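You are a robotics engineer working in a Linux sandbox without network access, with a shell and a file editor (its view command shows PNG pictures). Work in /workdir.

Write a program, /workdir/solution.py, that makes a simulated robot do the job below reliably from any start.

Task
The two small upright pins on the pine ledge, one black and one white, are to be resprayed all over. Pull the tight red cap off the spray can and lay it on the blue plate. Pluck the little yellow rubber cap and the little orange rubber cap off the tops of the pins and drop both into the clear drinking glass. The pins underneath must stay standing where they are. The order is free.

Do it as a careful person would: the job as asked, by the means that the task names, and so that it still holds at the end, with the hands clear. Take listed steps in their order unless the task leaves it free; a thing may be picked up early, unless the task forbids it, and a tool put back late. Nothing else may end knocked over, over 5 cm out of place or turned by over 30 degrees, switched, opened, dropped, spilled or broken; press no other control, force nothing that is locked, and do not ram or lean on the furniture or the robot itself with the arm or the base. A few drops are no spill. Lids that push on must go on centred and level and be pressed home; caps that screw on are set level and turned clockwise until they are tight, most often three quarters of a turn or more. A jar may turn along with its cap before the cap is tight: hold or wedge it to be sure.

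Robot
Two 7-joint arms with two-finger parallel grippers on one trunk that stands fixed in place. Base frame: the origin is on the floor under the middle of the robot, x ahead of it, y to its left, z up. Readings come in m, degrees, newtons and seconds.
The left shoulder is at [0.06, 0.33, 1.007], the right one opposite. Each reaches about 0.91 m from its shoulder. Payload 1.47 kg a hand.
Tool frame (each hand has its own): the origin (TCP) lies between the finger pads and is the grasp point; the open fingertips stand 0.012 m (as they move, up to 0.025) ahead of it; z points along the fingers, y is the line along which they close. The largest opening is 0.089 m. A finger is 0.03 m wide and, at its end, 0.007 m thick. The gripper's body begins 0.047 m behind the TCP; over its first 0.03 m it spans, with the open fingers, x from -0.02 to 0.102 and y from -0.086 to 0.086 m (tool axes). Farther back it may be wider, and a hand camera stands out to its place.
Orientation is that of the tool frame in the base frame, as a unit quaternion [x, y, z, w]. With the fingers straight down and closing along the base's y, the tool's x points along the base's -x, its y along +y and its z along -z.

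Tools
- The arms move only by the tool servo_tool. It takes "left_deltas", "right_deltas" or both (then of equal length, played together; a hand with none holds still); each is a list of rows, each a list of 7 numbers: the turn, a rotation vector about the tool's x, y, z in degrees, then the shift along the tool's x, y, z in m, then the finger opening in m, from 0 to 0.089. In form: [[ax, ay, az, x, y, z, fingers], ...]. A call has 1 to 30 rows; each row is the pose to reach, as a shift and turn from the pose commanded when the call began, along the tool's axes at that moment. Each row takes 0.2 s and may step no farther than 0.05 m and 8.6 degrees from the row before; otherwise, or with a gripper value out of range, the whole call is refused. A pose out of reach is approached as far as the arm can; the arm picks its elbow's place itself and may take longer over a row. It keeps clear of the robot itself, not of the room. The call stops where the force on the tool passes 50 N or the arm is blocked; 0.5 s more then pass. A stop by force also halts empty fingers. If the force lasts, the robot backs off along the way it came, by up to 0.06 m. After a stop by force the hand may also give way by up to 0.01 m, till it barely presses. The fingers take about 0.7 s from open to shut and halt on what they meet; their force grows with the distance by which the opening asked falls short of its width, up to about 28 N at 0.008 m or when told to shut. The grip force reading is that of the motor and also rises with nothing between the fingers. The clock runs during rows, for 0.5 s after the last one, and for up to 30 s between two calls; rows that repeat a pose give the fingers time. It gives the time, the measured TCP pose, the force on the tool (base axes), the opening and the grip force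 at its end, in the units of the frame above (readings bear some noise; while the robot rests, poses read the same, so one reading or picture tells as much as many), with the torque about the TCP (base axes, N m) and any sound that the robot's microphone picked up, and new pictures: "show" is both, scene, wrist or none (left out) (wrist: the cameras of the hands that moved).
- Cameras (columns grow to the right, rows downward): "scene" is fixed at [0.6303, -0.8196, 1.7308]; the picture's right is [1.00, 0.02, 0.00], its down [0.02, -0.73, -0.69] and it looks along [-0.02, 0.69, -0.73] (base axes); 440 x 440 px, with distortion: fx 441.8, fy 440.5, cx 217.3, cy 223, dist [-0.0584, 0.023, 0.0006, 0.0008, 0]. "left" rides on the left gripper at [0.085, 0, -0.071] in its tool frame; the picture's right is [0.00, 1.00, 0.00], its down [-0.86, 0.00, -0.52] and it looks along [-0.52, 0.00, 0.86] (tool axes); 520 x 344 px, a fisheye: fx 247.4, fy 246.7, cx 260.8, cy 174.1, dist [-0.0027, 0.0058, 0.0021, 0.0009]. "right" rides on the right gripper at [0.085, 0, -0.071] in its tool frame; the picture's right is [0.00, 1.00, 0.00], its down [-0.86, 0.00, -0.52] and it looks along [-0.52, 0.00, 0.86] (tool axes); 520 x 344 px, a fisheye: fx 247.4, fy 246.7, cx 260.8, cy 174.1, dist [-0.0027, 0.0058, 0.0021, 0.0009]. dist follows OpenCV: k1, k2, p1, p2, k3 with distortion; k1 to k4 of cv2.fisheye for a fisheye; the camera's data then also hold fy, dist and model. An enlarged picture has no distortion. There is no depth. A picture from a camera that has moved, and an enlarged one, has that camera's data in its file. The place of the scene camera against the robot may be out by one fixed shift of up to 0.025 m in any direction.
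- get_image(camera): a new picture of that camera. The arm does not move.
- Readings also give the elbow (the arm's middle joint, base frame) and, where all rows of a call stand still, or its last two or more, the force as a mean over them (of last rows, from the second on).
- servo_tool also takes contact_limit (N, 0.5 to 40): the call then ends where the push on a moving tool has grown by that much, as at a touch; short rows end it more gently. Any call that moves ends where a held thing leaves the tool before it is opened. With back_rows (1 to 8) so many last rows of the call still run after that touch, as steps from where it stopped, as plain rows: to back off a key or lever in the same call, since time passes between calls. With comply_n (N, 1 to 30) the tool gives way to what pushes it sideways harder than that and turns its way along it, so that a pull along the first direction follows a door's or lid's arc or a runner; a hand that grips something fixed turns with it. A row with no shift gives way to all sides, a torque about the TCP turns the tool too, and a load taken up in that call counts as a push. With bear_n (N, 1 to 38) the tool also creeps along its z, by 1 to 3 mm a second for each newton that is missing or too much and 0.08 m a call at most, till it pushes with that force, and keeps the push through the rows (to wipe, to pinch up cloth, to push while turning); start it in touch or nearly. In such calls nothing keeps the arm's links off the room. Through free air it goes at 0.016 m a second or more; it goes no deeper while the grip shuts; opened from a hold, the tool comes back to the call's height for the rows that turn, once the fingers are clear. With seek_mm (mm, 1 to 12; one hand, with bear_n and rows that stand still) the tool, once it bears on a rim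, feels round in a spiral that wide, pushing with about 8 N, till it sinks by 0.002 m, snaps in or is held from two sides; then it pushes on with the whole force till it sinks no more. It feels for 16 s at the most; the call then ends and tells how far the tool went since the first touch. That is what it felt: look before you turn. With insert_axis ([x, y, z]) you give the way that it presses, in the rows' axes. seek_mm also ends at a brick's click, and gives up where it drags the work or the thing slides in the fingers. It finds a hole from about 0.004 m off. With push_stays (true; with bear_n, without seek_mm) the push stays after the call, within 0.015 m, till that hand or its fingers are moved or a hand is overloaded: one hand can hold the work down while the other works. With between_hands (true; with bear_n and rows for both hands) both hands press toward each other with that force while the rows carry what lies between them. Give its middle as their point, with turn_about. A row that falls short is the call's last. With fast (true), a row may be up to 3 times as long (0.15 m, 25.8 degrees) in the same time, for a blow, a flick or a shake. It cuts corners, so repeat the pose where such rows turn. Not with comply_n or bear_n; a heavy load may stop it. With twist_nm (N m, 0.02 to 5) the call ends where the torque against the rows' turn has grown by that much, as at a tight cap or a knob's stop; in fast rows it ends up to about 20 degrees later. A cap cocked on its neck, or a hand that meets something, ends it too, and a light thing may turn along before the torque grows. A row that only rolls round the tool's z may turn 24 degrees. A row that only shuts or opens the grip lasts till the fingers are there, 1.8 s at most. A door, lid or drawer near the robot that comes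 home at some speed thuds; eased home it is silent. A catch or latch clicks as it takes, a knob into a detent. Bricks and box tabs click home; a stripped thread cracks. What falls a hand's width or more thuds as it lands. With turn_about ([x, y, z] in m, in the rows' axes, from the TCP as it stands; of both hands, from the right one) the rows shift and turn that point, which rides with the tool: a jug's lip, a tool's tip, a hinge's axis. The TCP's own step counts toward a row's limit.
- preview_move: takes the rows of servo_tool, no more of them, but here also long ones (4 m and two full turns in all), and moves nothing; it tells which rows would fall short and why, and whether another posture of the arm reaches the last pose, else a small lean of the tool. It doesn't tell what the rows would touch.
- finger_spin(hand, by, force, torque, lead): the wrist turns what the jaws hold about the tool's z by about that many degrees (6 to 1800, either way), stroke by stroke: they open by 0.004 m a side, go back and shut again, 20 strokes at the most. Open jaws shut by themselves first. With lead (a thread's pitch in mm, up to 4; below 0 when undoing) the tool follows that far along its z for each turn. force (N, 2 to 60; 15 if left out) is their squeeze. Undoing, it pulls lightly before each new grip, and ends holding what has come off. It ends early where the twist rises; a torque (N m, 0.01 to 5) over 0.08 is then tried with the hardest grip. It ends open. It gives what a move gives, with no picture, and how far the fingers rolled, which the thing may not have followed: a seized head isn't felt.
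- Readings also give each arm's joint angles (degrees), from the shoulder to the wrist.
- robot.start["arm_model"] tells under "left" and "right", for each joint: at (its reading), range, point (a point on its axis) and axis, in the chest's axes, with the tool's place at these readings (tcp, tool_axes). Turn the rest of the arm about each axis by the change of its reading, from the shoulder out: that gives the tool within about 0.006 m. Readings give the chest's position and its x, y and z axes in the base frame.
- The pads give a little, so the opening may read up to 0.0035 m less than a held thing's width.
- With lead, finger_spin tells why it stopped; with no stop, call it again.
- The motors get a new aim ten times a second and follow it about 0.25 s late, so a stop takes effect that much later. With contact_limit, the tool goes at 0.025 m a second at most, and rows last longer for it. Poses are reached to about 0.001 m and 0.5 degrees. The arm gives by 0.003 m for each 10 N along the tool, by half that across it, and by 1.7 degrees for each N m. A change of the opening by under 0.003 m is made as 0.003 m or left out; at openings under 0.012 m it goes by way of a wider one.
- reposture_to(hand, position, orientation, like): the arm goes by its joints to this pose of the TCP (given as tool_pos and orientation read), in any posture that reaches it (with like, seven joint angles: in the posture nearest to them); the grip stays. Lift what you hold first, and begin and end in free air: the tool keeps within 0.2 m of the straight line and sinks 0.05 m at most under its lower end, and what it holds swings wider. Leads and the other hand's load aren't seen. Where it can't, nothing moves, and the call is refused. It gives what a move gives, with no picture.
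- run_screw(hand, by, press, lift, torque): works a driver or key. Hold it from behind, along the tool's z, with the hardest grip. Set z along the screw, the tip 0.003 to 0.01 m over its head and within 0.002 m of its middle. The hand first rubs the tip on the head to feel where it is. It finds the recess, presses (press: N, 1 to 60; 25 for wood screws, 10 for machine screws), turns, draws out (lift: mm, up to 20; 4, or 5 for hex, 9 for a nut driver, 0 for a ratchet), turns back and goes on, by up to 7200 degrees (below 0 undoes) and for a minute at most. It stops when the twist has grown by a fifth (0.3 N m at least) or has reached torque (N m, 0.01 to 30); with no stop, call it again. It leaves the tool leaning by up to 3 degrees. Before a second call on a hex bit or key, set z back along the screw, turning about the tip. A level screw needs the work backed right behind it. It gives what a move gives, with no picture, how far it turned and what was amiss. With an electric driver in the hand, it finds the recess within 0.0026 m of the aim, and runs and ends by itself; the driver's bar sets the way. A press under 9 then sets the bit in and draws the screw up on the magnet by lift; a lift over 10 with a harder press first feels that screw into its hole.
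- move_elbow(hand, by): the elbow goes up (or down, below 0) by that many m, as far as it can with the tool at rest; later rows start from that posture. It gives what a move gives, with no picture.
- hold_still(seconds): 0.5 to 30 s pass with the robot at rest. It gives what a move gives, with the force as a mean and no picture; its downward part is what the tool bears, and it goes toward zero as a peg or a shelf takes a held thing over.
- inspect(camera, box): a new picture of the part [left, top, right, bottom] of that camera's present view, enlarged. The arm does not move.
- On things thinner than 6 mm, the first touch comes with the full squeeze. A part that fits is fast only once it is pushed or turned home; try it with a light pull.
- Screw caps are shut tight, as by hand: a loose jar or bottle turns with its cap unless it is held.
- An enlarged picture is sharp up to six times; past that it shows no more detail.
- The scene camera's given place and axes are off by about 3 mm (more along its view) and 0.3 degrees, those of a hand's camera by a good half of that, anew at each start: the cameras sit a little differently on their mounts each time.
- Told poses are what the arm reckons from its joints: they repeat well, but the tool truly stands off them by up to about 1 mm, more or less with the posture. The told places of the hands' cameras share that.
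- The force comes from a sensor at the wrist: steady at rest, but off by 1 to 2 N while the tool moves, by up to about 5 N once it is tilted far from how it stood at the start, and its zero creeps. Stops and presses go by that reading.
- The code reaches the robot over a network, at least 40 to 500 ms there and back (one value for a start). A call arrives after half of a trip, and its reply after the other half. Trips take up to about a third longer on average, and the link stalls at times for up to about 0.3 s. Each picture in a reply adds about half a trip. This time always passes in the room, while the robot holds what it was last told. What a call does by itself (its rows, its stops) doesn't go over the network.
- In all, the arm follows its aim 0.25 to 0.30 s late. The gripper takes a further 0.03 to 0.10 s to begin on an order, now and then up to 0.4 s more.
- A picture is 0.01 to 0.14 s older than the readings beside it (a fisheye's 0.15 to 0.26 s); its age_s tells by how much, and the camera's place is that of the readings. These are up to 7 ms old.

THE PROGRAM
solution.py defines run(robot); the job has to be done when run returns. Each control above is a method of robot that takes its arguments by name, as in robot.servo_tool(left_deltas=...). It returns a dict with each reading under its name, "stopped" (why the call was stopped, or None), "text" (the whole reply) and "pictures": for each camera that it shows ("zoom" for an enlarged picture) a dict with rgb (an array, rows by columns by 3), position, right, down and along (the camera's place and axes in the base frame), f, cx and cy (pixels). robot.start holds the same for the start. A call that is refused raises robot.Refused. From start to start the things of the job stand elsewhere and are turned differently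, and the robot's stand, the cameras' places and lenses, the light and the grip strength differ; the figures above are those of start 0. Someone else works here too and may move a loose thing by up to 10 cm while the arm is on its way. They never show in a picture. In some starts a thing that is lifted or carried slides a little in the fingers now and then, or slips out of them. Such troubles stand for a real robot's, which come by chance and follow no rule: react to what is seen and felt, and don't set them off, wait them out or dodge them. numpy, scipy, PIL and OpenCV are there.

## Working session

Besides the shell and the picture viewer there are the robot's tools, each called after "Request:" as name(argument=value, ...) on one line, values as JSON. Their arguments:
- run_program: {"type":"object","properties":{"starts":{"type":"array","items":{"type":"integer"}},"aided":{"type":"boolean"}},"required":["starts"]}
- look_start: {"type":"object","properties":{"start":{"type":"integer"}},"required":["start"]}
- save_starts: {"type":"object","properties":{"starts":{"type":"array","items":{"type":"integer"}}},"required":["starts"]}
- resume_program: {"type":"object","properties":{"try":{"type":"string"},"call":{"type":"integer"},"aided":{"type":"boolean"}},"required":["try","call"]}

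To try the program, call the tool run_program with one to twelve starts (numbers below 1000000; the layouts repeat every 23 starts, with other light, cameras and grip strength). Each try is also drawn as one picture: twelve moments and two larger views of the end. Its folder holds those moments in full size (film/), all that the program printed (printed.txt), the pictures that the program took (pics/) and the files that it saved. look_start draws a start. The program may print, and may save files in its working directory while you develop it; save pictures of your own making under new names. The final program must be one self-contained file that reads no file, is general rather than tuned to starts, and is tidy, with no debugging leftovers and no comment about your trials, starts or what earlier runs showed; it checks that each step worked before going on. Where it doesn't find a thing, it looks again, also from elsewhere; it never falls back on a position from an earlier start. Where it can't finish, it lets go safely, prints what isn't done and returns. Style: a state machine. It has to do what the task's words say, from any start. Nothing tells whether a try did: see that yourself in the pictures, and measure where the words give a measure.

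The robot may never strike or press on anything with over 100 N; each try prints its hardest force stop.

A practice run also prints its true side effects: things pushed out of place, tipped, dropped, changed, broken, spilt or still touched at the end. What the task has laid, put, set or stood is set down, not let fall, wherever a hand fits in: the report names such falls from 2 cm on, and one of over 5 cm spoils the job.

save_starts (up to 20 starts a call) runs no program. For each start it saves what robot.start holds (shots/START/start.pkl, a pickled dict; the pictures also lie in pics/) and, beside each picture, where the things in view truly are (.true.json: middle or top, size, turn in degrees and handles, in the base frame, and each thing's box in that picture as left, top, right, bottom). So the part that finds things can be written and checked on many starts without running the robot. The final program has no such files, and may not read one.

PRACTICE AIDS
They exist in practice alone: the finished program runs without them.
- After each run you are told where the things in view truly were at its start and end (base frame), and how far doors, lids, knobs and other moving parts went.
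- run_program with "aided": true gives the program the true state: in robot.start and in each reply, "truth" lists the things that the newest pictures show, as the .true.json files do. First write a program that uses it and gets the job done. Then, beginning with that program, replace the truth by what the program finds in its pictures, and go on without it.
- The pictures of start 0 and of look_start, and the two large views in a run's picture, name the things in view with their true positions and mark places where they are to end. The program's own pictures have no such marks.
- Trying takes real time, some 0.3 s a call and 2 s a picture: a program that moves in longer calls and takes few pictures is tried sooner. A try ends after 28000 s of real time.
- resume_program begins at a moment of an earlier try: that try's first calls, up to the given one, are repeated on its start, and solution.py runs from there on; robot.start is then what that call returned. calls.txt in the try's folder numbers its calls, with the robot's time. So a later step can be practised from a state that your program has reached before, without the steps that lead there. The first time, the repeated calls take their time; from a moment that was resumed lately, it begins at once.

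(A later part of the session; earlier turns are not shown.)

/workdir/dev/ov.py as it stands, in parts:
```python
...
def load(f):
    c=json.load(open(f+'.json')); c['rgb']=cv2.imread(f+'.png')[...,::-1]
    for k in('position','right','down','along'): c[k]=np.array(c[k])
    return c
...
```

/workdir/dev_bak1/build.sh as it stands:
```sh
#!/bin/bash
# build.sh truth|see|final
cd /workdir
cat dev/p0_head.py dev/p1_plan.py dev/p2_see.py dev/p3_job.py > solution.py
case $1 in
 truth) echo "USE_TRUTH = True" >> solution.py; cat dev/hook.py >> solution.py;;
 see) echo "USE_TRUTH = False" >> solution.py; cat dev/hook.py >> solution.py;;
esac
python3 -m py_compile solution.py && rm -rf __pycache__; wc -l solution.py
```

Request:
run_program(starts=[166,167,168,169,170,171,172,173,174,175,176,177])

```text
start 166: the program ran to its end; ended at 254 s after 156 calls; force stops 0; side effects: none; picture: runs/024_start166/film.png
truly, at the start (base frame, m): spray can middle [0.869, 0.019, 0.974], turned 0.0 degrees; side plate middle [0.829, -0.441, 0.895], turned 96.0 degrees; masking cap middle [0.72, -0.184, 0.925], turned -180.0 degrees; tumbler middle [0.8, -0.238, 0.931], turned 76.0 degrees; masking cap middle [0.72, -0.264, 0.925], turned -180.0 degrees; plunger pin middle [0.72, -0.184, 0.9], turned -180.0 degrees; plunger pin middle [0.72, -0.264, 0.9], turned -180.0 degrees; fixings tub middle [0.751, 0.571, 0.935], turned -88.0 degrees; fixings tub middle [0.741, 0.446, 0.935], turned -90.0 degrees
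truly, at the end (base frame, m): spray can middle [0.87, 0.019, 0.974], turned 0.0 degrees; side plate middle [0.829, -0.441, 0.895], turned 96.0 degrees; masking cap middle [0.819, -0.236, 0.907], turned 27.0 degrees; tumbler middle [0.8, -0.238, 0.931], turned 76.0 degrees; plunger pin middle [0.72, -0.184, 0.9], turned -180.0 degrees; plunger pin middle [0.72, -0.264, 0.9], turned -180.0 degrees; fixings tub middle [0.748, 0.196, 0.935], turned -90.0 degrees; fixings tub middle [0.747, 0.321, 0.935], turned -91.0 degrees; fixings tub middle [0.745, 0.071, 0.935], turned -90.0 degrees; fixings tub middle [0.741, 0.446, 0.935], turned -90.0 degrees
Done.

start 167: the program ran to its end; ended at 219 s after 135 calls; force stops 0; side effects: none; picture: runs/024_start167/film.png
truly, at the start (base frame, m): spray can middle [0.722, -0.034, 0.974], turned -150.0 degrees; side plate middle [0.754, -0.423, 0.895], turned -96.0 degrees; masking cap middle [0.72, -0.166, 0.925], turned -180.0 degrees; tumbler middle [0.835, -0.138, 0.931], turned 129.0 degrees; masking cap middle [0.72, -0.246, 0.925], turned -180.0 degrees; plunger pin middle [0.72, -0.166, 0.9], turned -180.0 degrees; plunger pin middle [0.72, -0.246, 0.9], turned -180.0 degrees; lid middle [0.722, -0.034, 1.058], turned -150.0 degrees
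truly, at the end (base frame, m): spray can middle [0.722, -0.035, 0.974], turned -150.0 degrees; side plate middle [0.754, -0.423, 0.895], turned -96.0 degrees; masking cap middle [0.819, -0.149, 0.907], turned -172.0 degrees; tumbler middle [0.835, -0.138, 0.931], turned 129.0 degrees; masking cap middle [0.831, -0.133, 0.907], turned 37.0 degrees; plunger pin middle [0.72, -0.166, 0.9], turned 180.0 degrees; plunger pin middle [0.72, -0.246, 0.9], turned -180.0 degrees; fixings tub middle [0.748, 0.214, 0.935], turned -90.0 degrees; fixings tub middle [0.747, 0.339, 0.935], turned -91.0 degrees; fixings tub middle [0.745, 0.089, 0.935], turned -90.0 degrees; fixings tub middle [0.741, 0.464, 0.935], turned -90.0 degrees; lid middle [0.753, -0.422, 0.917], turned -180.0 degrees
Done.

start 168: the program ran to its end; ended at 297 s after 164 calls; force stops 0; side effects: none; picture: runs/024_start168/film.png
truly, at the start (base frame, m): spray can middle [0.878, 0.082, 0.974], turned -116.0 degrees; side plate middle [0.818, -0.373, 0.895], turned -147.0 degrees; masking cap middle [0.72, -0.123, 0.925], turned 180.0 degrees; tumbler middle [0.906, -0.105, 0.931], turned 38.0 degrees; masking cap middle [0.72, -0.203, 0.925], turned 180.0 degrees; plunger pin middle [0.72, -0.123, 0.9], turned 180.0 degrees; plunger pin middle [0.72, -0.203, 0.9], turned 180.0 degrees
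truly, at the end (base frame, m): spray can middle [0.879, 0.083, 0.974], turned -116.0 degrees; side plate middle [0.818, -0.373, 0.895], turned -147.0 degrees; tumbler middle [0.906, -0.105, 0.931], turned 38.0 degrees; plunger pin middle [0.72, -0.123, 0.9], turned 180.0 degrees; plunger pin middle [0.72, -0.203, 0.9], turned -180.0 degrees; fixings tub middle [0.748, 0.257, 0.935], turned -90.0 degrees; fixings tub middle [0.745, 0.132, 0.935], turned -90.0 degrees; fixings tub middle [0.747, 0.382, 0.935], turned -91.0 degrees
truly, parts that move: spline reel turns from 0 (shut) to 360 (open) degrees: 0 at the start, 0 to 0 on the way, 0 at the end
Done.

start 169: the program ran to its end; ended at 278 s after 165 calls; force stops 0; side effects: none; picture: runs/024_start169/film.png
truly, at the start (base frame, m): spray can middle [0.922, 0.243, 0.974], turned -167.0 degrees; side plate middle [0.814, -0.314, 0.895], turned 2.0 degrees; masking cap middle [0.751, -0.01, 0.925], turned 180.0 degrees; tumbler middle [0.839, -0.011, 0.931], turned 10.0 degrees; masking cap middle [0.751, -0.09, 0.925], turned 180.0 degrees; plunger pin middle [0.751, -0.01, 0.9], turned 180.0 degrees; plunger pin middle [0.751, -0.09, 0.9], turned 180.0 degrees
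truly, at the end (base frame, m): spray can middle [0.922, 0.241, 0.974], turned -167.0 degrees; side plate middle [0.814, -0.314, 0.895], turned 2.0 degrees; masking cap middle [0.858, -0.001, 0.908], turned 105.0 degrees; tumbler middle [0.839, -0.011, 0.931], turned 10.0 degrees; plunger pin middle [0.75, -0.009, 0.9], turned 180.0 degrees; plunger pin middle [0.751, -0.09, 0.9], turned 180.0 degrees; fixings tub middle [0.776, 0.245, 0.935], turned -90.0 degrees; fixings tub middle [0.779, 0.37, 0.935], turned -90.0 degrees; lid middle [0.815, -0.313, 0.917], turned 172.0 degrees
Done.

start 170: the program ran to its end; ended at 173 s after 95 calls; force stops 0; side effects: none; picture: runs/024_start170/film.png
truly, at the start (base frame, m): spray can middle [0.628, 0.103, 0.974], turned -68.0 degrees; side plate middle [0.743, -0.109, 0.895], turned 13.0 degrees; masking cap middle [0.57, 0.028, 0.925], turned 180.0 degrees; tumbler middle [0.77, 0.137, 0.931], turned -160.0 degrees; masking cap middle [0.57, -0.052, 0.925], turned 180.0 degrees; plunger pin middle [0.57, 0.028, 0.9], turned 180.0 degrees; plunger pin middle [0.57, -0.052, 0.9], turned 180.0 degrees; lid middle [0.628, 0.103, 1.058], turned -68.0 degrees; fixings tub middle [0.595, 0.283, 0.935], turned -90.0 degrees
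truly, at the end (base frame, m): spray can middle [0.628, 0.103, 0.974], turned -68.0 degrees; side plate middle [0.743, -0.109, 0.895], turned 13.0 degrees; tumbler middle [0.77, 0.137, 0.931], turned -160.0 degrees; plunger pin middle [0.569, 0.029, 0.9], turned 180.0 degrees; plunger pin middle [0.57, -0.052, 0.9], turned 180.0 degrees; fixings tub middle [0.595, 0.283, 0.935], turned -90.0 degrees; fixings tub middle [0.598, 0.408, 0.935], turned -90.0 degrees
truly, parts that move: spline reel turns from 0 (shut) to 360 (open) degrees: 0 at the start, 0 to 0 on the way, 0 at the end
Done.

start 171: the program ran to its end; ended at 246 s after 150 calls; force stops 0; side effects: none; picture: runs/024_start171/film.png
truly, at the start (base frame, m): spray can middle [0.743, -0.125, 0.974], turned -90.0 degrees; side plate middle [0.892, -0.423, 0.895], turned 152.0 degrees; masking cap middle [0.72, -0.19, 0.925], turned -180.0 degrees; tumbler middle [0.867, -0.097, 0.931], turned 118.0 degrees; masking cap middle [0.72, -0.27, 0.925], turned -180.0 degrees; plunger pin middle [0.72, -0.19, 0.9], turned -180.0 degrees; plunger pin middle [0.72, -0.27, 0.9], turned -180.0 degrees; lid middle [0.743, -0.125, 1.058], turned -90.0 degrees
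truly, at the end (base frame, m): spray can middle [0.745, -0.125, 0.974], turned -91.0 degrees; side plate middle [0.892, -0.423, 0.895], turned 152.0 degrees; tumbler middle [0.867, -0.097, 0.931], turned 118.0 degrees; plunger pin middle [0.72, -0.19, 0.9], turned -180.0 degrees; plunger pin middle [0.72, -0.27, 0.9], turned -180.0 degrees; fixings tub middle [0.748, 0.19, 0.935], turned -90.0 degrees; fixings tub middle [0.747, 0.315, 0.935], turned -91.0 degrees; fixings tub middle [0.745, 0.065, 0.935], turned -90.0 degrees; fixings tub middle [0.741, 0.44, 0.935], turned -90.0 degrees
truly, parts that move: spline reel turns from 0 (shut) to 360 (open) degrees: 0 at the start, 0 to 0 on the way, 0 at the end
Done.

start 172: the program ran to its end; ended at 259 s after 159 calls; force stops 0; side effects: none; picture: runs/024_start172/film.png
truly, at the start (base frame, m): spray can middle [0.91, 0.174, 0.974], turned 154.0 degrees; side plate middle [0.818, -0.41, 0.895], turned 39.0 degrees; masking cap middle [0.72, -0.06, 0.925], turned 180.0 degrees; tumbler middle [0.832, -0.155, 0.931], turned -137.0 degrees; masking cap middle [0.72, -0.14, 0.925], turned 180.0 degrees; plunger pin middle [0.72, -0.06, 0.9], turned 180.0 degrees; plunger pin middle [0.72, -0.14, 0.9], turned 180.0 degrees
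truly, at the end (base frame, m): spray can middle [0.91, 0.174, 0.974], turned 152.0 degrees; side plate middle [0.818, -0.41, 0.895], turned 39.0 degrees; masking cap middle [0.849, -0.151, 0.907], turned 148.0 degrees; tumbler middle [0.832, -0.155, 0.931], turned -137.0 degrees; plunger pin middle [0.72, -0.06, 0.9], turned 180.0 degrees; plunger pin middle [0.72, -0.141, 0.9], turned 180.0 degrees; fixings tub middle [0.745, 0.195, 0.935], turned -90.0 degrees; fixings tub middle [0.748, 0.32, 0.935], turned -90.0 degrees; fixings tub middle [0.747, 0.445, 0.935], turned -91.0 degrees
Done.

start 173: the program ran to its end; ended at 270 s after 152 calls; force stops 0; side effects: none; picture: runs/024_start173/film.png
truly, at the start (base frame, m): spray can middle [0.887, 0.047, 0.974], turned 82.0 degrees; side plate middle [0.857, -0.382, 0.895], turned -85.0 degrees; masking cap middle [0.77, -0.074, 0.925], turned -180.0 degrees; tumbler middle [0.937, -0.162, 0.931], turned 7.0 degrees; masking cap middle [0.77, -0.154, 0.925], turned -180.0 degrees; plunger pin middle [0.77, -0.074, 0.9], turned -180.0 degrees; plunger pin middle [0.77, -0.154, 0.9], turned -180.0 degrees
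truly, at the end (base frame, m): spray can middle [0.888, 0.046, 0.974], turned 82.0 degrees; side plate middle [0.857, -0.382, 0.895], turned -85.0 degrees; tumbler middle [0.937, -0.162, 0.931], turned 7.0 degrees; plunger pin middle [0.77, -0.074, 0.9], turned -180.0 degrees; plunger pin middle [0.77, -0.154, 0.9], turned -180.0 degrees; fixings tub middle [0.795, 0.181, 0.935], turned -90.0 degrees; fixings tub middle [0.798, 0.306, 0.935], turned -90.0 degrees; fixings tub middle [0.797, 0.431, 0.935], turned -91.0 degrees
truly, parts that move: spline reel turns from 0 (shut) to 360 (open) degrees: 0 at the start, 0 to 0 on the way, 0 at the end
Done.

start 174: the program ran to its end; ended at 172 s after 99 calls; force stops 0; side effects: none; picture: runs/024_start174/film.png
truly, at the start (base frame, m): spray can middle [0.809, -0.073, 0.974], turned 173.0 degrees; side plate middle [0.867, -0.443, 0.895], turned 92.0 degrees; masking cap middle [0.72, -0.143, 0.925], turned 180.0 degrees; tumbler middle [0.796, -0.2, 0.931], turned -102.0 degrees; masking cap middle [0.72, -0.223, 0.925], turned 180.0 degrees; plunger pin middle [0.72, -0.143, 0.9], turned 180.0 degrees; plunger pin middle [0.72, -0.223, 0.9], turned 180.0 degrees
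truly, at the end (base frame, m): spray can middle [0.809, -0.073, 0.974], turned 174.0 degrees; side plate middle [0.867, -0.443, 0.895], turned 92.0 degrees; masking cap middle [0.798, -0.206, 0.907], turned 115.0 degrees; tumbler middle [0.796, -0.2, 0.931], turned -102.0 degrees; masking cap middle [0.812, -0.189, 0.907], turned 3.0 degrees; plunger pin middle [0.72, -0.142, 0.9], turned 180.0 degrees; plunger pin middle [0.72, -0.223, 0.9], turned -180.0 degrees; fixings tub middle [0.748, 0.237, 0.935], turned -90.0 degrees; fixings tub middle [0.747, 0.362, 0.935], turned -91.0 degrees; fixings tub middle [0.745, 0.112, 0.935], turned -90.0 degrees; fixings tub middle [0.741, 0.487, 0.935], turned -90.0 degrees
truly, parts that move: spline reel turns from 0 (shut) to 360 (open) degrees: 0 at the start, 0 to 0 on the way, 0 at the end
Done.

start 175: the program ran to its end; ended at 227 s after 146 calls; force stops 0; side effects: none; picture: runs/024_start175/film.png
truly, at the start (base frame, m): spray can middle [0.755, 0.111, 0.974], turned -2.0 degrees; side plate middle [0.89, -0.368, 0.895], turned -100.0 degrees; masking cap middle [0.72, 0.003, 0.925], turned 180.0 degrees; tumbler middle [0.883, 0.037, 0.931], turned -79.0 degrees; masking cap middle [0.72, -0.077, 0.925], turned 180.0 degrees; plunger pin middle [0.72, 0.003, 0.9], turned 180.0 degrees; plunger pin middle [0.72, -0.077, 0.9], turned 180.0 degrees
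truly, at the end (base frame, m): spray can middle [0.754, 0.113, 0.974], turned -1.0 degrees; side plate middle [0.89, -0.368, 0.895], turned -100.0 degrees; tumbler middle [0.883, 0.037, 0.931], turned -79.0 degrees; plunger pin middle [0.719, 0.004, 0.9], turned -180.0 degrees; plunger pin middle [0.72, -0.077, 0.9], turned 180.0 degrees; fixings tub middle [0.745, 0.258, 0.935], turned -90.0 degrees; fixings tub middle [0.748, 0.383, 0.935], turned -90.0 degrees
Done.

start 176: the program ran to its end; ended at 271 s after 167 calls; force stops 0; side effects: none; picture: runs/024_start176/film.png
truly, at the start (base frame, m): spray can middle [0.901, 0.013, 0.974], turned 29.0 degrees; side plate middle [0.751, -0.382, 0.895], turned -91.0 degrees; masking cap middle [0.67, -0.146, 0.925], turned -180.0 degrees; tumbler middle [0.872, -0.193, 0.931], turned -118.0 degrees; masking cap middle [0.67, -0.226, 0.925], turned -180.0 degrees; plunger pin middle [0.67, -0.146, 0.9], turned -180.0 degrees; plunger pin middle [0.67, -0.226, 0.9], turned -180.0 degrees; fixings tub middle [0.695, 0.109, 0.935], turned -90.0 degrees
truly, at the end (base frame, m): spray can middle [0.895, 0.019, 0.974], turned 31.0 degrees; side plate middle [0.751, -0.382, 0.895], turned -91.0 degrees; masking cap middle [0.886, -0.193, 0.907], turned -104.0 degrees; tumbler middle [0.872, -0.193, 0.931], turned -118.0 degrees; plunger pin middle [0.67, -0.146, 0.9], turned 180.0 degrees; plunger pin middle [0.67, -0.226, 0.9], turned -180.0 degrees; fixings tub middle [0.698, 0.234, 0.935], turned -90.0 degrees; fixings tub middle [0.697, 0.359, 0.935], turned -91.0 degrees; fixings tub middle [0.695, 0.109, 0.935], turned -90.0 degrees; fixings tub middle [0.691, 0.484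, 0.935], turned -90.0 degrees
truly, parts that move: spline reel turns from 0 (shut) to 360 (open) degrees: 0 at the start, 0 to 0 on the way, 0 at the end
Done.

start 177: the program ran to its end; ended at 214 s after 134 calls; force stops 0; side effects: none; picture: runs/024_start177/film.png
truly, at the start (base frame, m): spray can middle [0.718, 0.021, 0.974], turned -130.0 degrees; side plate middle [0.813, -0.376, 0.895], turned -128.0 degrees; masking cap middle [0.72, -0.114, 0.925], turned 180.0 degrees; tumbler middle [0.827, -0.143, 0.931], turned 17.0 degrees; masking cap middle [0.72, -0.194, 0.925], turned 180.0 degrees; plunger pin middle [0.72, -0.114, 0.9], turned 180.0 degrees; plunger pin middle [0.72, -0.194, 0.9], turned 180.0 degrees
truly, at the end (base frame, m): spray can middle [0.716, 0.021, 0.974], turned -129.0 degrees; side plate middle [0.813, -0.376, 0.895], turned -128.0 degrees; tumbler middle [0.827, -0.143, 0.931], turned 17.0 degrees; masking cap middle [0.84, -0.148, 0.907], turned 30.0 degrees; plunger pin middle [0.72, -0.114, 0.9], turned 180.0 degrees; plunger pin middle [0.72, -0.194, 0.9], turned 180.0 degrees; fixings tub middle [0.748, 0.266, 0.935], turned -90.0 degrees; fixings tub middle [0.745, 0.141, 0.935], turned -90.0 degrees; fixings tub middle [0.747, 0.391, 0.935], turned -91.0 degrees
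Done.
```

```bash
cd /workdir; cat dev/ends.py; cat dev/build.sh; grep -n functools dev/*.py; ls runs/024_start166 runs/024_start166/film; ls runs/024_start166/pics | tail -8; python3 dev/ends.py /tmp/a.png '024*'
```

```text
"""ends.py out runglob : last film frame of each run"""
import sys,glob,cv2,numpy as np
ims=[]
for r in sorted(glob.glob('/workdir/runs/'+sys.argv[2])):
    im=cv2.imread(sorted(glob.glob(r+'/film/*'))[-1]); im=im[:,120:520].copy() if im.shape[1]==640 else im
    cv2.putText(im,r.split('_')[-1],(4,16),cv2.FONT_HERSHEY_SIMPLEX,0.55,(255,255,255),2); ims.append(im)
while len(ims)%4: ims.append(0*ims[0])
cv2.imwrite(sys.argv[1],np.vstack([np.hstack(ims[k:k+4]) for k in range(0,len(ims),4)]))
#!/bin/bash
# build.sh see|final [extra hook]
cd /workdir
cat dev/p0_head.py dev/p1_plan.py dev/p2_see.py dev/p3_job.py > solution.py
[ $1 = see ] && cat dev/hook.py $2 >> solution.py
python3 -m py_compile solution.py && rm -rf __pycache__; wc -l solution.py
dev/p0_head.py:12:import functools
runs/024_start166:
calls.txt
film
film.png
pics
printed.txt
solution.py

runs/024_start166/film:
00_0s.png
01_21s.png
02_37s.png
03_57s.png
04_76s.png
05_96s.png
06_109s.png
07_131s.png
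08_158s.png
09_192s.png
10_226s.png
11_254s.png
158_left.json
158_left.png
160_left.json
160_left.png
186_right.json
186_right.png
187_zoom.json
187_zoom.png
```

View /tmp/a.png

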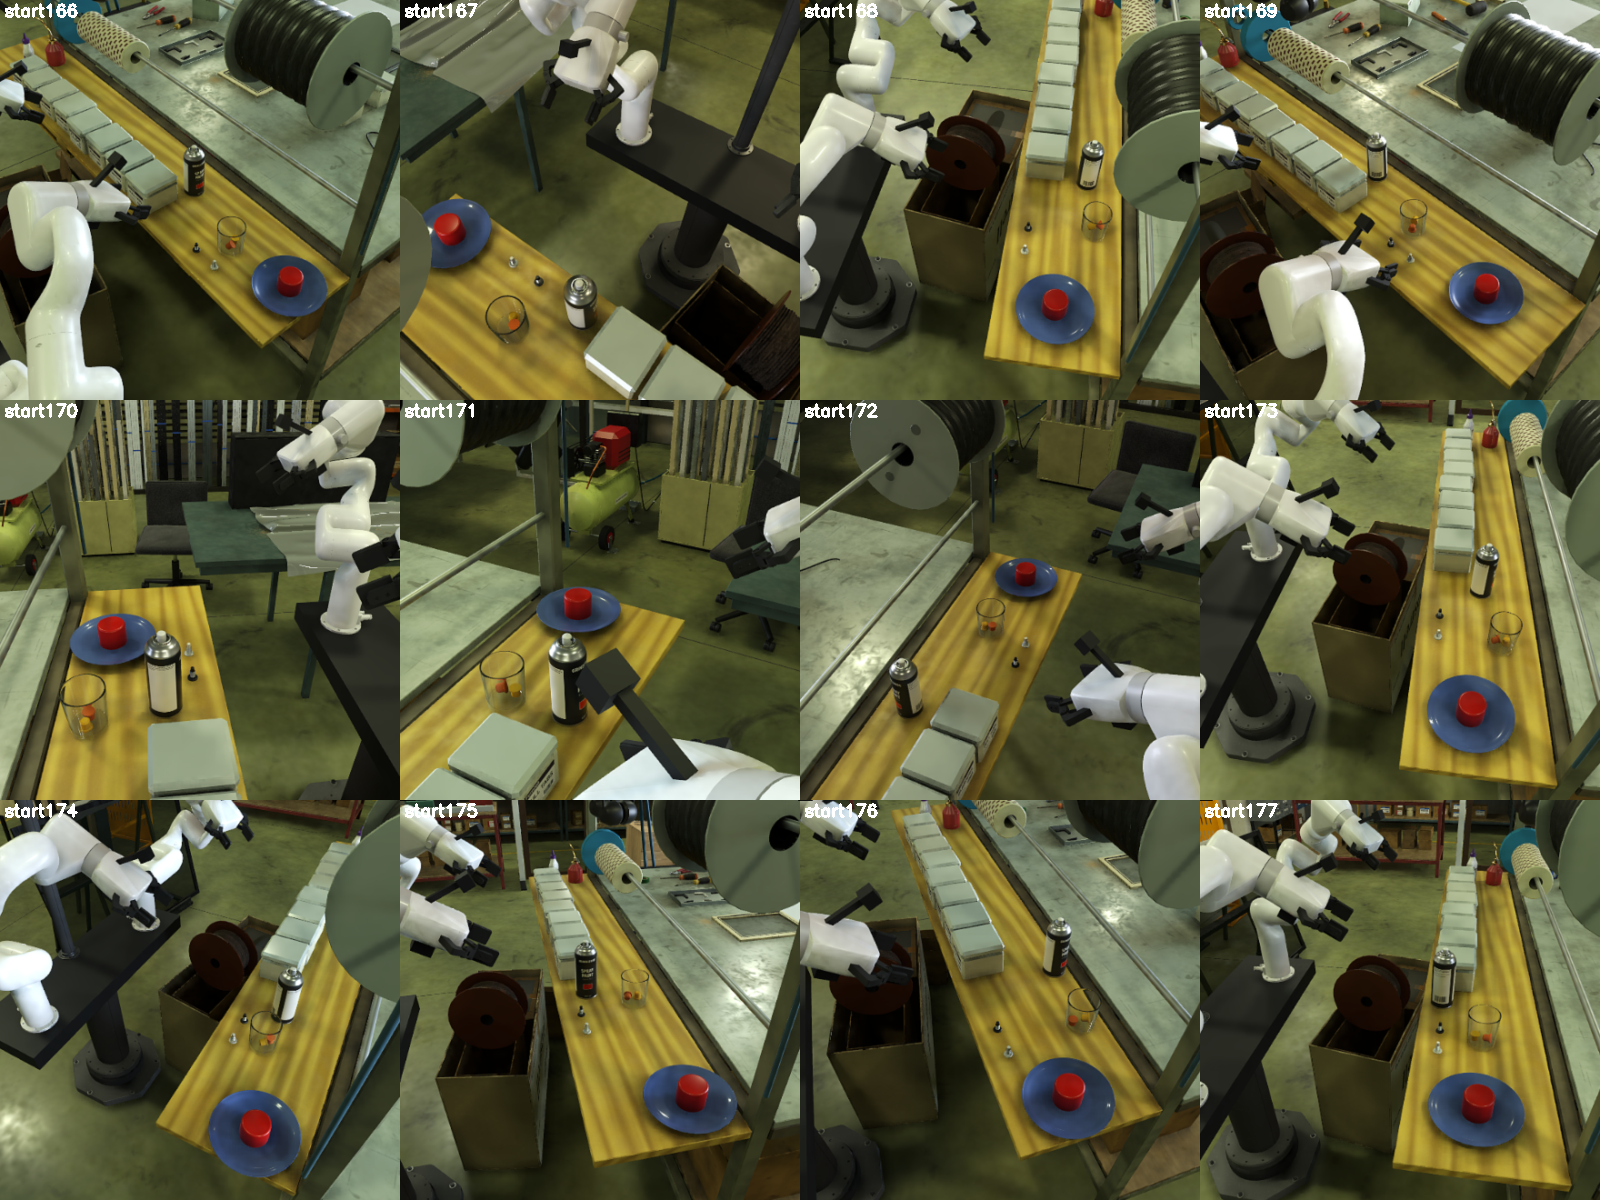

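```bash
cd /workdir; sed -i '/^import functools$/d' dev/p0_head.py; dev/build.sh final; diff solution.py /tmp/sol_final_a.py; ls runs/024_start166/pics | tr '\n' ' '; cat runs/024_start166/pics/187_zoom.json | head -40; for r in runs/024_*; do echo $r $(cat $r/printed.txt); done
```

```text
1590 solution.py
11a12
> import functools
000_left.json 000_left.png 000_right.json 000_right.png 000_scene.json 000_scene.png 015_right.json 015_right.png 016_left.json 016_left.png 022_right.json 022_right.png 023_zoom.json 023_zoom.png 024_zoom.json 024_zoom.png 025_zoom.json 025_zoom.png 030_right.json 030_right.png 033_right.json 033_right.png 041_right.json 041_right.png 050_right.json 050_right.png 051_zoom.json 051_zoom.png 053_zoom.json 053_zoom.png 054_zoom.json 054_zoom.png 057_right.json 057_right.png 060_right.json 060_right.png 067_right.json 067_right.png 076_right.json 076_right.png 077_zoom.json 077_zoom.png 078_zoom.json 078_zoom.png 082_left.json 082_left.png 084_left.json 084_left.png 112_right.json 112_right.png 113_zoom.json 113_zoom.png 117_left.json 117_left.png 119_left.json 119_left.png 126_right.json 126_right.png 128_right.json 128_right.png 138_right.json 138_right.png 153_right.json 153_right.png 154_zoom.json 154_zoom.png 158_left.json 158_left.png 160_left.json 160_left.png 186_right.json 186_right.png 187_zoom.json 187_zoom.png {"position": [0.4988, -0.2218, 1.3407], "right": [0.1377, -0.9904, 0.0004], "down": [-0.8978, -0.125, -0.4223], "along": [0.4183, 0.0578, -0.9065], "f": 1397.2, "cx": 71.8, "cy": 639.8, "age_s": 0.189}runs/024_start166 Done.
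runs/024_start167 Done.
runs/024_start168 Done.
runs/024_start169 Done.
runs/024_start170 Done.
runs/024_start171 Done.
runs/024_start172 Done.
runs/024_start173 Done.
runs/024_start174 Done.
runs/024_start175 Done.
runs/024_start176 Done.
runs/024_start177 Done.
```

```bash
cd /workdir; cat > dev/glassz.py <<'E'
"""glassz.py out runglob : the last zoom of each run that shows the glass's floor (by the true start place of the glass)"""
import sys,glob,json,cv2,numpy as np
ims=[]
for r in sorted(glob.glob('/workdir/runs/'+sys.argv[2])):
    n=int(r.split('start')[-1])
    g=None
    for f in glob.glob(f'/workdir/shots/{n%23}/pics/*.true.json')+glob.glob(f'/workdir/shots/{n%23}/*.true.json'):
        d=json.load(open(f)); d=d if isinstance(d,list) else d.get('things',d)
        for t in (d if isinstance(d,list) else d.values()):
            if 'tumbler' in json.dumps(t): g=np.array(t['middle'])
    p=np.array([g[0],g[1],0.915]); out=np.zeros((300,300,3),np.uint8); name='none'
    for j in sorted(glob.glob(r+'/pics/*_zoom.json'))[::-1]:
        c=json.load(open(j)); im=cv2.imread(j[:-4]+'png')
        s=np.array([c['right'],c['down'],c['along']])@(p-c['position'])
        u,v=c['cx']+c['f']*s[0]/s[2],c['cy']+c['f']*s[1]/s[2]; h=c['f']*0.06/s[2]
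        if 0.3*im.shape[1]<u<0.7*im.shape[1] and 0.25*im.shape[0]<v<0.75*im.shape[0]:
            out=cv2.resize(cv2.getRectSubPix(im,(int(2*h),int(2*h)),(u,v)),(300,300),interpolation=cv2.INTER_CUBIC); name=j.split('/')[-1][:3]; break
    cv2.putText(out,f'{n} #{name}',(4,16),cv2.FONT_HERSHEY_SIMPLEX,0.55,(255,255,255),2); ims.append(out)
while len(ims)%4: ims.append(0*ims[0])
cv2.imwrite(sys.argv[1],np.vstack([np.hstack(ims[k:k+4]) for k in range(0,len(ims),4)]))
E
python3 dev/glassz.py /tmp/b.png '024*'
```

```text
Traceback (most recent call last):
  File "/workdir/dev/glassz.py", line 10, in <module>
    if 'tumbler' in json.dumps(t): g=np.array(t['middle'])
                                              ~^^^^^^^^^^
KeyError: 'middle'
```

View /tmp/b.png

```text
The path /tmp/b.png does not exist. Please provide a valid path.
```

```bash
cd /workdir; ls shots/0 shots/0/pics; f=$(find shots/0 -name '*scene*.true.json' | head -1); head -c 900 $f
```

```text
shots/0:
pics
start.pkl

shots/0/pics:
000_left.json
000_left.png
000_left.true.json
000_right.json
000_right.png
000_right.true.json
000_scene.json
000_scene.png
000_scene.true.json
{"time_s": 0.0, "things": [{"name": "spray can", "centre": [0.865, -0.042, 0.974], "size": [0.066, 0.066, 0.179], "yaw": 102.0, "tilt": 0, "foot_top_z": [0.885, 1.064], "box": [300, 184, 336, 235]}, {"name": "side plate", "centre": [0.833, -0.372, 0.895], "size": [0.2, 0.197, 0.02], "yaw": -177.0, "tilt": 0, "foot_top_z": [0.885, 0.905], "box": [269, 296, 368, 384]}, {"name": "masking cap", "centre": [0.72, -0.126, 0.925], "size": [0.024, 0.023, 0.02], "yaw": 180.0, "tilt": 0, "foot_top_z": [0.915, 0.935], "box": [253, 234, 263, 246]}, {"name": "tumbler", "centre": [0.879, -0.198, 0.931], "size": [0.08, 0.078, 0.092], "yaw": -83.0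, "tilt": 0, "foot_top_z": [0.885, 0.977], "box": [312, 236, 353, 286]}, {"name": "masking cap", "centre": [0.72, -0.206, 0.925], "size": [0.024, 0.023, 0.02], "yaw": 180.0, "tilt": 0, "foot_top_z": [0.915, 0.935], "box": [254, 261, 265, 272]}, {"name": "plunger
```

```bash
cd /workdir; sed -i "s/t\['middle'\]/t['centre']/" dev/glassz.py; python3 dev/glassz.py /tmp/b.png '024*'
```

```text
(no output)
```

View /tmp/b.png

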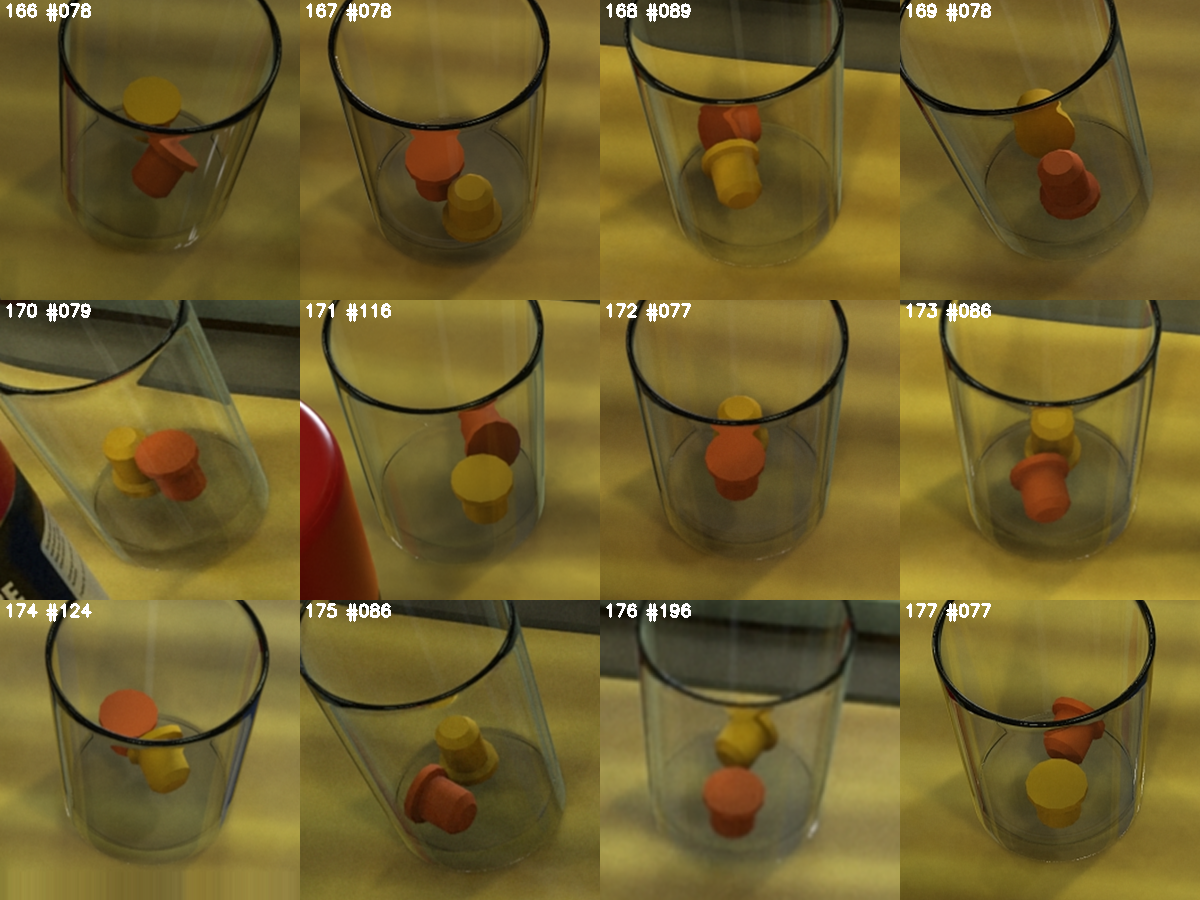

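Request:
run_program(starts=[178,179,180,181,182,183,184,185,186,187,188,189])

```text
start 178: the program ran to its end; ended at 188 s after 100 calls; force stops 0; side effects: none; picture: runs/025_start178/film.png
truly, at the start (base frame, m): spray can middle [0.58, 0.179, 0.974], turned -74.0 degrees; side plate middle [0.613, -0.158, 0.895], turned 101.0 degrees; masking cap middle [0.57, 0.108, 0.925], turned 180.0 degrees; tumbler middle [0.788, -0.146, 0.931], turned 177.0 degrees; masking cap middle [0.57, 0.028, 0.925], turned 180.0 degrees; plunger pin middle [0.57, 0.108, 0.9], turned 180.0 degrees; plunger pin middle [0.57, 0.028, 0.9], turned 180.0 degrees; lid middle [0.58, 0.179, 1.058], turned -74.0 degrees
truly, at the end (base frame, m): spray can middle [0.58, 0.179, 0.974], turned -74.0 degrees; side plate middle [0.613, -0.158, 0.895], turned 101.0 degrees; masking cap middle [0.807, -0.143, 0.908], turned 125.0 degrees; tumbler middle [0.788, -0.146, 0.931], turned 177.0 degrees; plunger pin middle [0.571, 0.108, 0.9], turned -180.0 degrees; plunger pin middle [0.57, 0.028, 0.9], turned 180.0 degrees; fixings tub middle [0.595, 0.363, 0.935], turned -90.0 degrees; lid middle [0.612, -0.157, 0.917], turned -161.0 degrees
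truly, parts that move: spline reel turns from 0 (shut) to 360 (open) degrees: 0 at the start, 0 to 0 on the way, 0 at the end
Done.

start 179: the program ran to its end; ended at 235 s after 159 calls; force stops 0; side effects: none; picture: runs/025_start179/film.png
truly, at the start (base frame, m): spray can middle [0.865, 0.071, 0.974], turned 108.0 degrees; side plate middle [0.775, -0.406, 0.895], turned 24.0 degrees; masking cap middle [0.72, -0.156, 0.925], turned -180.0 degrees; tumbler middle [0.868, -0.133, 0.931], turned 108.0 degrees; masking cap middle [0.72, -0.236, 0.925], turned -180.0 degrees; plunger pin middle [0.72, -0.156, 0.9], turned -180.0 degrees; plunger pin middle [0.72, -0.236, 0.9], turned -180.0 degrees
truly, at the end (base frame, m): spray can middle [0.866, 0.071, 0.974], turned 108.0 degrees; side plate middle [0.775, -0.406, 0.895], turned 23.0 degrees; tumbler middle [0.868, -0.133, 0.931], turned 108.0 degrees; plunger pin middle [0.72, -0.156, 0.9], turned 180.0 degrees; plunger pin middle [0.72, -0.236, 0.9], turned -180.0 degrees; fixings tub middle [0.748, 0.224, 0.935], turned -90.0 degrees; fixings tub middle [0.747, 0.349, 0.935], turned -91.0 degrees; fixings tub middle [0.745, 0.099, 0.935], turned -90.0 degrees; fixings tub middle [0.741, 0.474, 0.935], turned -90.0 degrees; lid middle [0.774, -0.403, 0.917], turned 78.0 degrees
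truly, parts that move: spline reel turns from 0 (shut) to 360 (open) degrees: 0 at the start, 0 to 0 on the way, 0 at the end
Done.

start 180: the program ran to its end; ended at 172 s after 98 calls; force stops 0; side effects: none; picture: runs/025_start180/film.png
truly, at the start (base frame, m): spray can middle [0.77, -0.006, 0.974], turned -110.0 degrees; side plate middle [0.889, -0.42, 0.895], turned -74.0 degrees; masking cap middle [0.77, -0.106, 0.925], turned 180.0 degrees; tumbler middle [0.88, -0.051, 0.931], turned -60.0 degrees; masking cap middle [0.77, -0.186, 0.925], turned 180.0 degrees; plunger pin middle [0.77, -0.106, 0.9], turned 180.0 degrees; plunger pin middle [0.77, -0.186, 0.9], turned 180.0 degrees; lid middle [0.77, -0.006, 1.058], turned -110.0 degrees
truly, at the end (base frame, m): spray can middle [0.77, -0.005, 0.974], turned -109.0 degrees; side plate middle [0.889, -0.42, 0.895], turned -74.0 degrees; tumbler middle [0.88, -0.051, 0.931], turned -60.0 degrees; masking cap middle [0.886, -0.038, 0.907], turned -139.0 degrees; plunger pin middle [0.77, -0.106, 0.9], turned 180.0 degrees; plunger pin middle [0.77, -0.186, 0.9], turned 180.0 degrees; fixings tub middle [0.798, 0.274, 0.935], turned -90.0 degrees; fixings tub middle [0.795, 0.149, 0.935], turned -90.0 degrees; fixings tub middle [0.797, 0.399, 0.935], turned -91.0 degrees
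Done.

start 181: the program ran to its end; ended at 303 s after 165 calls; force stops 0; side effects: none; picture: runs/025_start181/film.png
truly, at the start (base frame, m): spray can middle [0.897, 0.078, 0.974], turned 136.0 degrees; side plate middle [0.852, -0.409, 0.895], turned 110.0 degrees; masking cap middle [0.72, -0.168, 0.925], turned 180.0 degrees; tumbler middle [0.93, -0.157, 0.931], turned -18.0 degrees; masking cap middle [0.72, -0.248, 0.925], turned 180.0 degrees; plunger pin middle [0.72, -0.168, 0.9], turned 180.0 degrees; plunger pin middle [0.72, -0.248, 0.9], turned 180.0 degrees
truly, at the end (base frame, m): spray can middle [0.897, 0.078, 0.974], turned 136.0 degrees; side plate middle [0.852, -0.409, 0.895], turned 110.0 degrees; tumbler middle [0.93, -0.157, 0.931], turned -18.0 degrees; plunger pin middle [0.72, -0.168, 0.9], turned 180.0 degrees; plunger pin middle [0.72, -0.249, 0.9], turned -180.0 degrees; fixings tub middle [0.748, 0.212, 0.935], turned -90.0 degrees; fixings tub middle [0.747, 0.337, 0.935], turned -91.0 degrees; fixings tub middle [0.745, 0.087, 0.935], turned -90.0 degrees; fixings tub middle [0.741, 0.462, 0.935], turned -90.0 degrees
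truly, parts that move: spline reel turns from 0 (shut) to 360 (open) degrees: 0 at the start, 0 to 0 on the way, 0 at the end
Done.

start 182: the program ran to its end; ended at 239 s after 146 calls; force stops 0; side effects: none; picture: runs/025_start182/film.png
truly, at the start (base frame, m): spray can middle [0.854, -0.024, 0.974], turned 115.0 degrees; side plate middle [0.763, -0.431, 0.895], turned -96.0 degrees; masking cap middle [0.72, -0.143, 0.925], turned -180.0 degrees; tumbler middle [0.839, -0.217, 0.931], turned -28.0 degrees; masking cap middle [0.72, -0.223, 0.925], turned -180.0 degrees; plunger pin middle [0.72, -0.143, 0.9], turned -180.0 degrees; plunger pin middle [0.72, -0.223, 0.9], turned -180.0 degrees; fixings tub middle [0.741, 0.487, 0.935], turned -90.0 degrees; fixings tub middle [0.751, 0.612, 0.935], turned -88.0 degrees
truly, at the end (base frame, m): spray can middle [0.857, -0.023, 0.974], turned 115.0 degrees; side plate middle [0.763, -0.431, 0.895], turned -96.0 degrees; tumbler middle [0.839, -0.217, 0.931], turned -28.0 degrees; plunger pin middle [0.72, -0.143, 0.9], turned 180.0 degrees; plunger pin middle [0.72, -0.223, 0.9], turned -180.0 degrees; fixings tub middle [0.748, 0.237, 0.935], turned -90.0 degrees; fixings tub middle [0.745, 0.112, 0.935], turned -90.0 degrees; fixings tub middle [0.747, 0.362, 0.935], turned -91.0 degrees; fixings tub middle [0.741, 0.487, 0.935], turned -90.0 degrees
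truly, parts that move: spline reel turns from 0 (shut) to 360 (open) degrees: 0 at the start, 0 to 0 on the way, 0 at the end
Done.

start 183: the program ran to its end; ended at 268 s after 149 calls; force stops 0; side effects: none; picture: runs/025_start183/film.png
truly, at the start (base frame, m): spray can middle [0.844, 0.149, 0.974], turned 78.0 degrees; side plate middle [0.756, -0.363, 0.895], turned 75.0 degrees; masking cap middle [0.67, -0.093, 0.925], turned -180.0 degrees; tumbler middle [0.889, -0.004, 0.931], turned -159.0 degrees; masking cap middle [0.67, -0.173, 0.925], turned -180.0 degrees; plunger pin middle [0.67, -0.093, 0.9], turned -180.0 degrees; plunger pin middle [0.67, -0.173, 0.9], turned -180.0 degrees
truly, at the end (base frame, m): spray can middle [0.844, 0.15, 0.974], turned 82.0 degrees; side plate middle [0.756, -0.363, 0.895], turned 75.0 degrees; tumbler middle [0.889, -0.004, 0.931], turned -159.0 degrees; masking cap middle [0.896, -0.019, 0.907], turned 51.0 degrees; plunger pin middle [0.67, -0.092, 0.9], turned 180.0 degrees; plunger pin middle [0.67, -0.173, 0.9], turned 180.0 degrees; fixings tub middle [0.698, 0.287, 0.935], turned -90.0 degrees; fixings tub middle [0.695, 0.162, 0.935], turned -90.0 degrees; fixings tub middle [0.697, 0.412, 0.935], turned -91.0 degrees
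truly, parts that move: spline reel turns from 0 (shut) to 360 (open) degrees: 0 at the start, 0 to 0 on the way, 0 at the end
Done.

start 184: the program ran to its end; ended at 233 s after 151 calls; force stops 0; side effects: none; picture: runs/025_start184/film.png
truly, at the start (base frame, m): spray can middle [0.865, -0.042, 0.974], turned 102.0 degrees; side plate middle [0.833, -0.372, 0.895], turned -177.0 degrees; masking cap middle [0.72, -0.126, 0.925], turned 180.0 degrees; tumbler middle [0.879, -0.198, 0.931], turned -83.0 degrees; masking cap middle [0.72, -0.206, 0.925], turned 180.0 degrees; plunger pin middle [0.72, -0.126, 0.9], turned 180.0 degrees; plunger pin middle [0.72, -0.206, 0.9], turned 180.0 degrees
truly, at the end (base frame, m): spray can middle [0.867, -0.043, 0.974], turned 104.0 degrees; side plate middle [0.833, -0.372, 0.895], turned -177.0 degrees; tumbler middle [0.879, -0.198, 0.931], turned -83.0 degrees; masking cap middle [0.897, -0.194, 0.907], turned 178.0 degrees; plunger pin middle [0.72, -0.126, 0.9], turned 180.0 degrees; plunger pin middle [0.72, -0.206, 0.9], turned -180.0 degrees; fixings tub middle [0.748, 0.254, 0.935], turned -90.0 degrees; fixings tub middle [0.745, 0.129, 0.935], turned -90.0 degrees; fixings tub middle [0.747, 0.379, 0.935], turned -91.0 degrees
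truly, parts that move: spline reel turns from 0 (shut) to 360 (open) degrees: 0 at the start, 0 to 0 on the way, 0 at the end
Done.

start 185: the program ran to its end; ended at 150 s after 97 calls; force stops 0; side effects: none; picture: runs/025_start185/film.png
truly, at the start (base frame, m): spray can middle [0.698, -0.035, 0.974], turned 98.0 degrees; side plate middle [0.771, -0.374, 0.895], turned -67.0 degrees; masking cap middle [0.72, -0.14, 0.925], turned 180.0 degrees; tumbler middle [0.856, -0.057, 0.931], turned -151.0 degrees; masking cap middle [0.72, -0.22, 0.925], turned 180.0 degrees; plunger pin middle [0.72, -0.14, 0.9], turned 180.0 degrees; plunger pin middle [0.72, -0.22, 0.9], turned 180.0 degrees
truly, at the end (base frame, m): spray can middle [0.698, -0.036, 0.974], turned 97.0 degrees; side plate middle [0.771, -0.374, 0.895], turned -67.0 degrees; masking cap middle [0.862, -0.074, 0.907], turned 125.0 degrees; tumbler middle [0.856, -0.057, 0.931], turned -151.0 degrees; masking cap middle [0.852, -0.043, 0.907], turned -163.0 degrees; plunger pin middle [0.72, -0.14, 0.9], turned 180.0 degrees; plunger pin middle [0.72, -0.22, 0.9], turned 180.0 degrees; fixings tub middle [0.748, 0.24, 0.935], turned -90.0 degrees; fixings tub middle [0.745, 0.115, 0.935], turned -90.0 degrees; fixings tub middle [0.747, 0.365, 0.935], turned -91.0 degrees; lid middle [0.772, -0.373, 0.917], turned 69.0 degrees
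truly, parts that move: spline reel turns from 0 (shut) to 360 (open) degrees: 0 at the start, 0 to 0 on the way, 0 at the end
Done.

start 186: the program ran to its end; ended at 257 s after 144 calls; force stops 0; side effects: none; picture: runs/025_start186/film.png
truly, at the start (base frame, m): spray can middle [0.74, 0.049, 0.974], turned 114.0 degrees; side plate middle [0.897, -0.418, 0.895], turned -110.0 degrees; masking cap middle [0.72, -0.077, 0.925], turned 180.0 degrees; tumbler middle [0.873, -0.13, 0.931], turned -164.0 degrees; masking cap middle [0.72, -0.157, 0.925], turned 180.0 degrees; plunger pin middle [0.72, -0.077, 0.9], turned 180.0 degrees; plunger pin middle [0.72, -0.157, 0.9], turned 180.0 degrees; lid middle [0.74, 0.049, 1.058], turned 114.0 degrees
truly, at the end (base frame, m): spray can middle [0.741, 0.05, 0.974], turned 113.0 degrees; side plate middle [0.897, -0.418, 0.895], turned -110.0 degrees; tumbler middle [0.873, -0.13, 0.931], turned -164.0 degrees; masking cap middle [0.892, -0.127, 0.907], turned 49.0 degrees; plunger pin middle [0.72, -0.077, 0.9], turned 180.0 degrees; plunger pin middle [0.72, -0.158, 0.9], turned 180.0 degrees; fixings tub middle [0.745, 0.178, 0.935], turned -90.0 degrees; fixings tub middle [0.748, 0.303, 0.935], turned -90.0 degrees; fixings tub middle [0.747, 0.428, 0.935], turned -91.0 degrees
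truly, parts that move: spline reel turns from 0 (shut) to 360 (open) degrees: 0 at the start, 0 to 0 on the way, 0 at the end
Done.

start 187: the program ran to its end; ended at 206 s after 132 calls; force stops 0; side effects: none; picture: runs/025_start187/film.png
truly, at the start (base frame, m): spray can middle [0.714, 0.126, 0.974], turned -152.0 degrees; side plate middle [0.838, -0.368, 0.895], turned -21.0 degrees; masking cap middle [0.72, -0.005, 0.925], turned -180.0 degrees; tumbler middle [0.863, -0.108, 0.931], turned 151.0 degrees; masking cap middle [0.72, -0.085, 0.925], turned -180.0 degrees; plunger pin middle [0.72, -0.005, 0.9], turned -180.0 degrees; plunger pin middle [0.72, -0.085, 0.9], turned -180.0 degrees; lid middle [0.714, 0.126, 1.058], turned -152.0 degrees
truly, at the end (base frame, m): spray can middle [0.714, 0.125, 0.974], turned -150.0 degrees; side plate middle [0.838, -0.368, 0.895], turned -21.0 degrees; masking cap middle [0.883, -0.115, 0.907], turned -21.0 degrees; tumbler middle [0.863, -0.108, 0.931], turned 151.0 degrees; masking cap middle [0.852, -0.115, 0.907], turned -11.0 degrees; plunger pin middle [0.72, -0.006, 0.9], turned -180.0 degrees; plunger pin middle [0.72, -0.085, 0.9], turned 180.0 degrees; fixings tub middle [0.745, 0.25, 0.935], turned -90.0 degrees; fixings tub middle [0.748, 0.375, 0.935], turned -90.0 degrees
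truly, parts that move: spline reel turns from 0 (shut) to 360 (open) degrees: 0 at the start, 0 to 0 on the way, 0 at the end
Done.

start 188: the program ran to its end; ended at 221 s after 157 calls; force stops 0; side effects: none; picture: runs/025_start188/film.png
truly, at the start (base frame, m): spray can middle [0.816, 0.103, 0.974], turned 110.0 degrees; side plate middle [0.799, -0.308, 0.895], turned -146.0 degrees; masking cap middle [0.72, -0.039, 0.925], turned -180.0 degrees; tumbler middle [0.92, -0.061, 0.931], turned 25.0 degrees; masking cap middle [0.72, -0.119, 0.925], turned -180.0 degrees; plunger pin middle [0.72, -0.039, 0.9], turned -180.0 degrees; plunger pin middle [0.72, -0.119, 0.9], turned -180.0 degrees
truly, at the end (base frame, m): spray can middle [0.816, 0.102, 0.974], turned 111.0 degrees; side plate middle [0.799, -0.308, 0.895], turned -146.0 degrees; tumbler middle [0.92, -0.061, 0.931], turned 25.0 degrees; plunger pin middle [0.72, -0.039, 0.9], turned 180.0 degrees; plunger pin middle [0.72, -0.119, 0.9], turned -180.0 degrees; fixings tub middle [0.745, 0.216, 0.935], turned -90.0 degrees; fixings tub middle [0.748, 0.341, 0.935], turned -90.0 degrees; lid middle [0.804, -0.309, 0.917], turned 82.0 degrees; fixings tub middle [0.747, 0.466, 0.935], turned -91.0 degrees
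truly, parts that move: spline reel turns from 0 (shut) to 360 (open) degrees: 0 at the start, 0 to 0 on the way, 0 at the end
Done.

start 189: the program ran to its end; ended at 282 s after 158 calls; force stops 0; side effects: none; picture: runs/025_start189/film.png
truly, at the start (base frame, m): spray can middle [0.869, 0.019, 0.974], turned 0.0 degrees; side plate middle [0.829, -0.441, 0.895], turned 96.0 degrees; masking cap middle [0.72, -0.184, 0.925], turned 180.0 degrees; tumbler middle [0.8, -0.238, 0.931], turned 76.0 degrees; masking cap middle [0.72, -0.264, 0.925], turned 180.0 degrees; plunger pin middle [0.72, -0.184, 0.9], turned 180.0 degrees; plunger pin middle [0.72, -0.264, 0.9], turned 180.0 degrees; fixings tub middle [0.751, 0.571, 0.935], turned -88.0 degrees; fixings tub middle [0.741, 0.446, 0.935], turned -90.0 degrees
truly, at the end (base frame, m): spray can middle [0.869, 0.021, 0.974], turned -2.0 degrees; side plate middle [0.829, -0.441, 0.895], turned 96.0 degrees; masking cap middle [0.785, -0.241, 0.907], turned 28.0 degrees; tumbler middle [0.8, -0.238, 0.931], turned 76.0 degrees; masking cap middle [0.815, -0.228, 0.907], turned -79.0 degrees; plunger pin middle [0.72, -0.184, 0.9], turned 180.0 degrees; plunger pin middle [0.72, -0.264, 0.9], turned -180.0 degrees; fixings tub middle [0.748, 0.196, 0.935], turned -90.0 degrees; fixings tub middle [0.747, 0.321, 0.935], turned -91.0 degrees; fixings tub middle [0.745, 0.071, 0.935], turned -90.0 degrees; fixings tub middle [0.741, 0.446, 0.935], turned -90.0 degrees
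Done.
```

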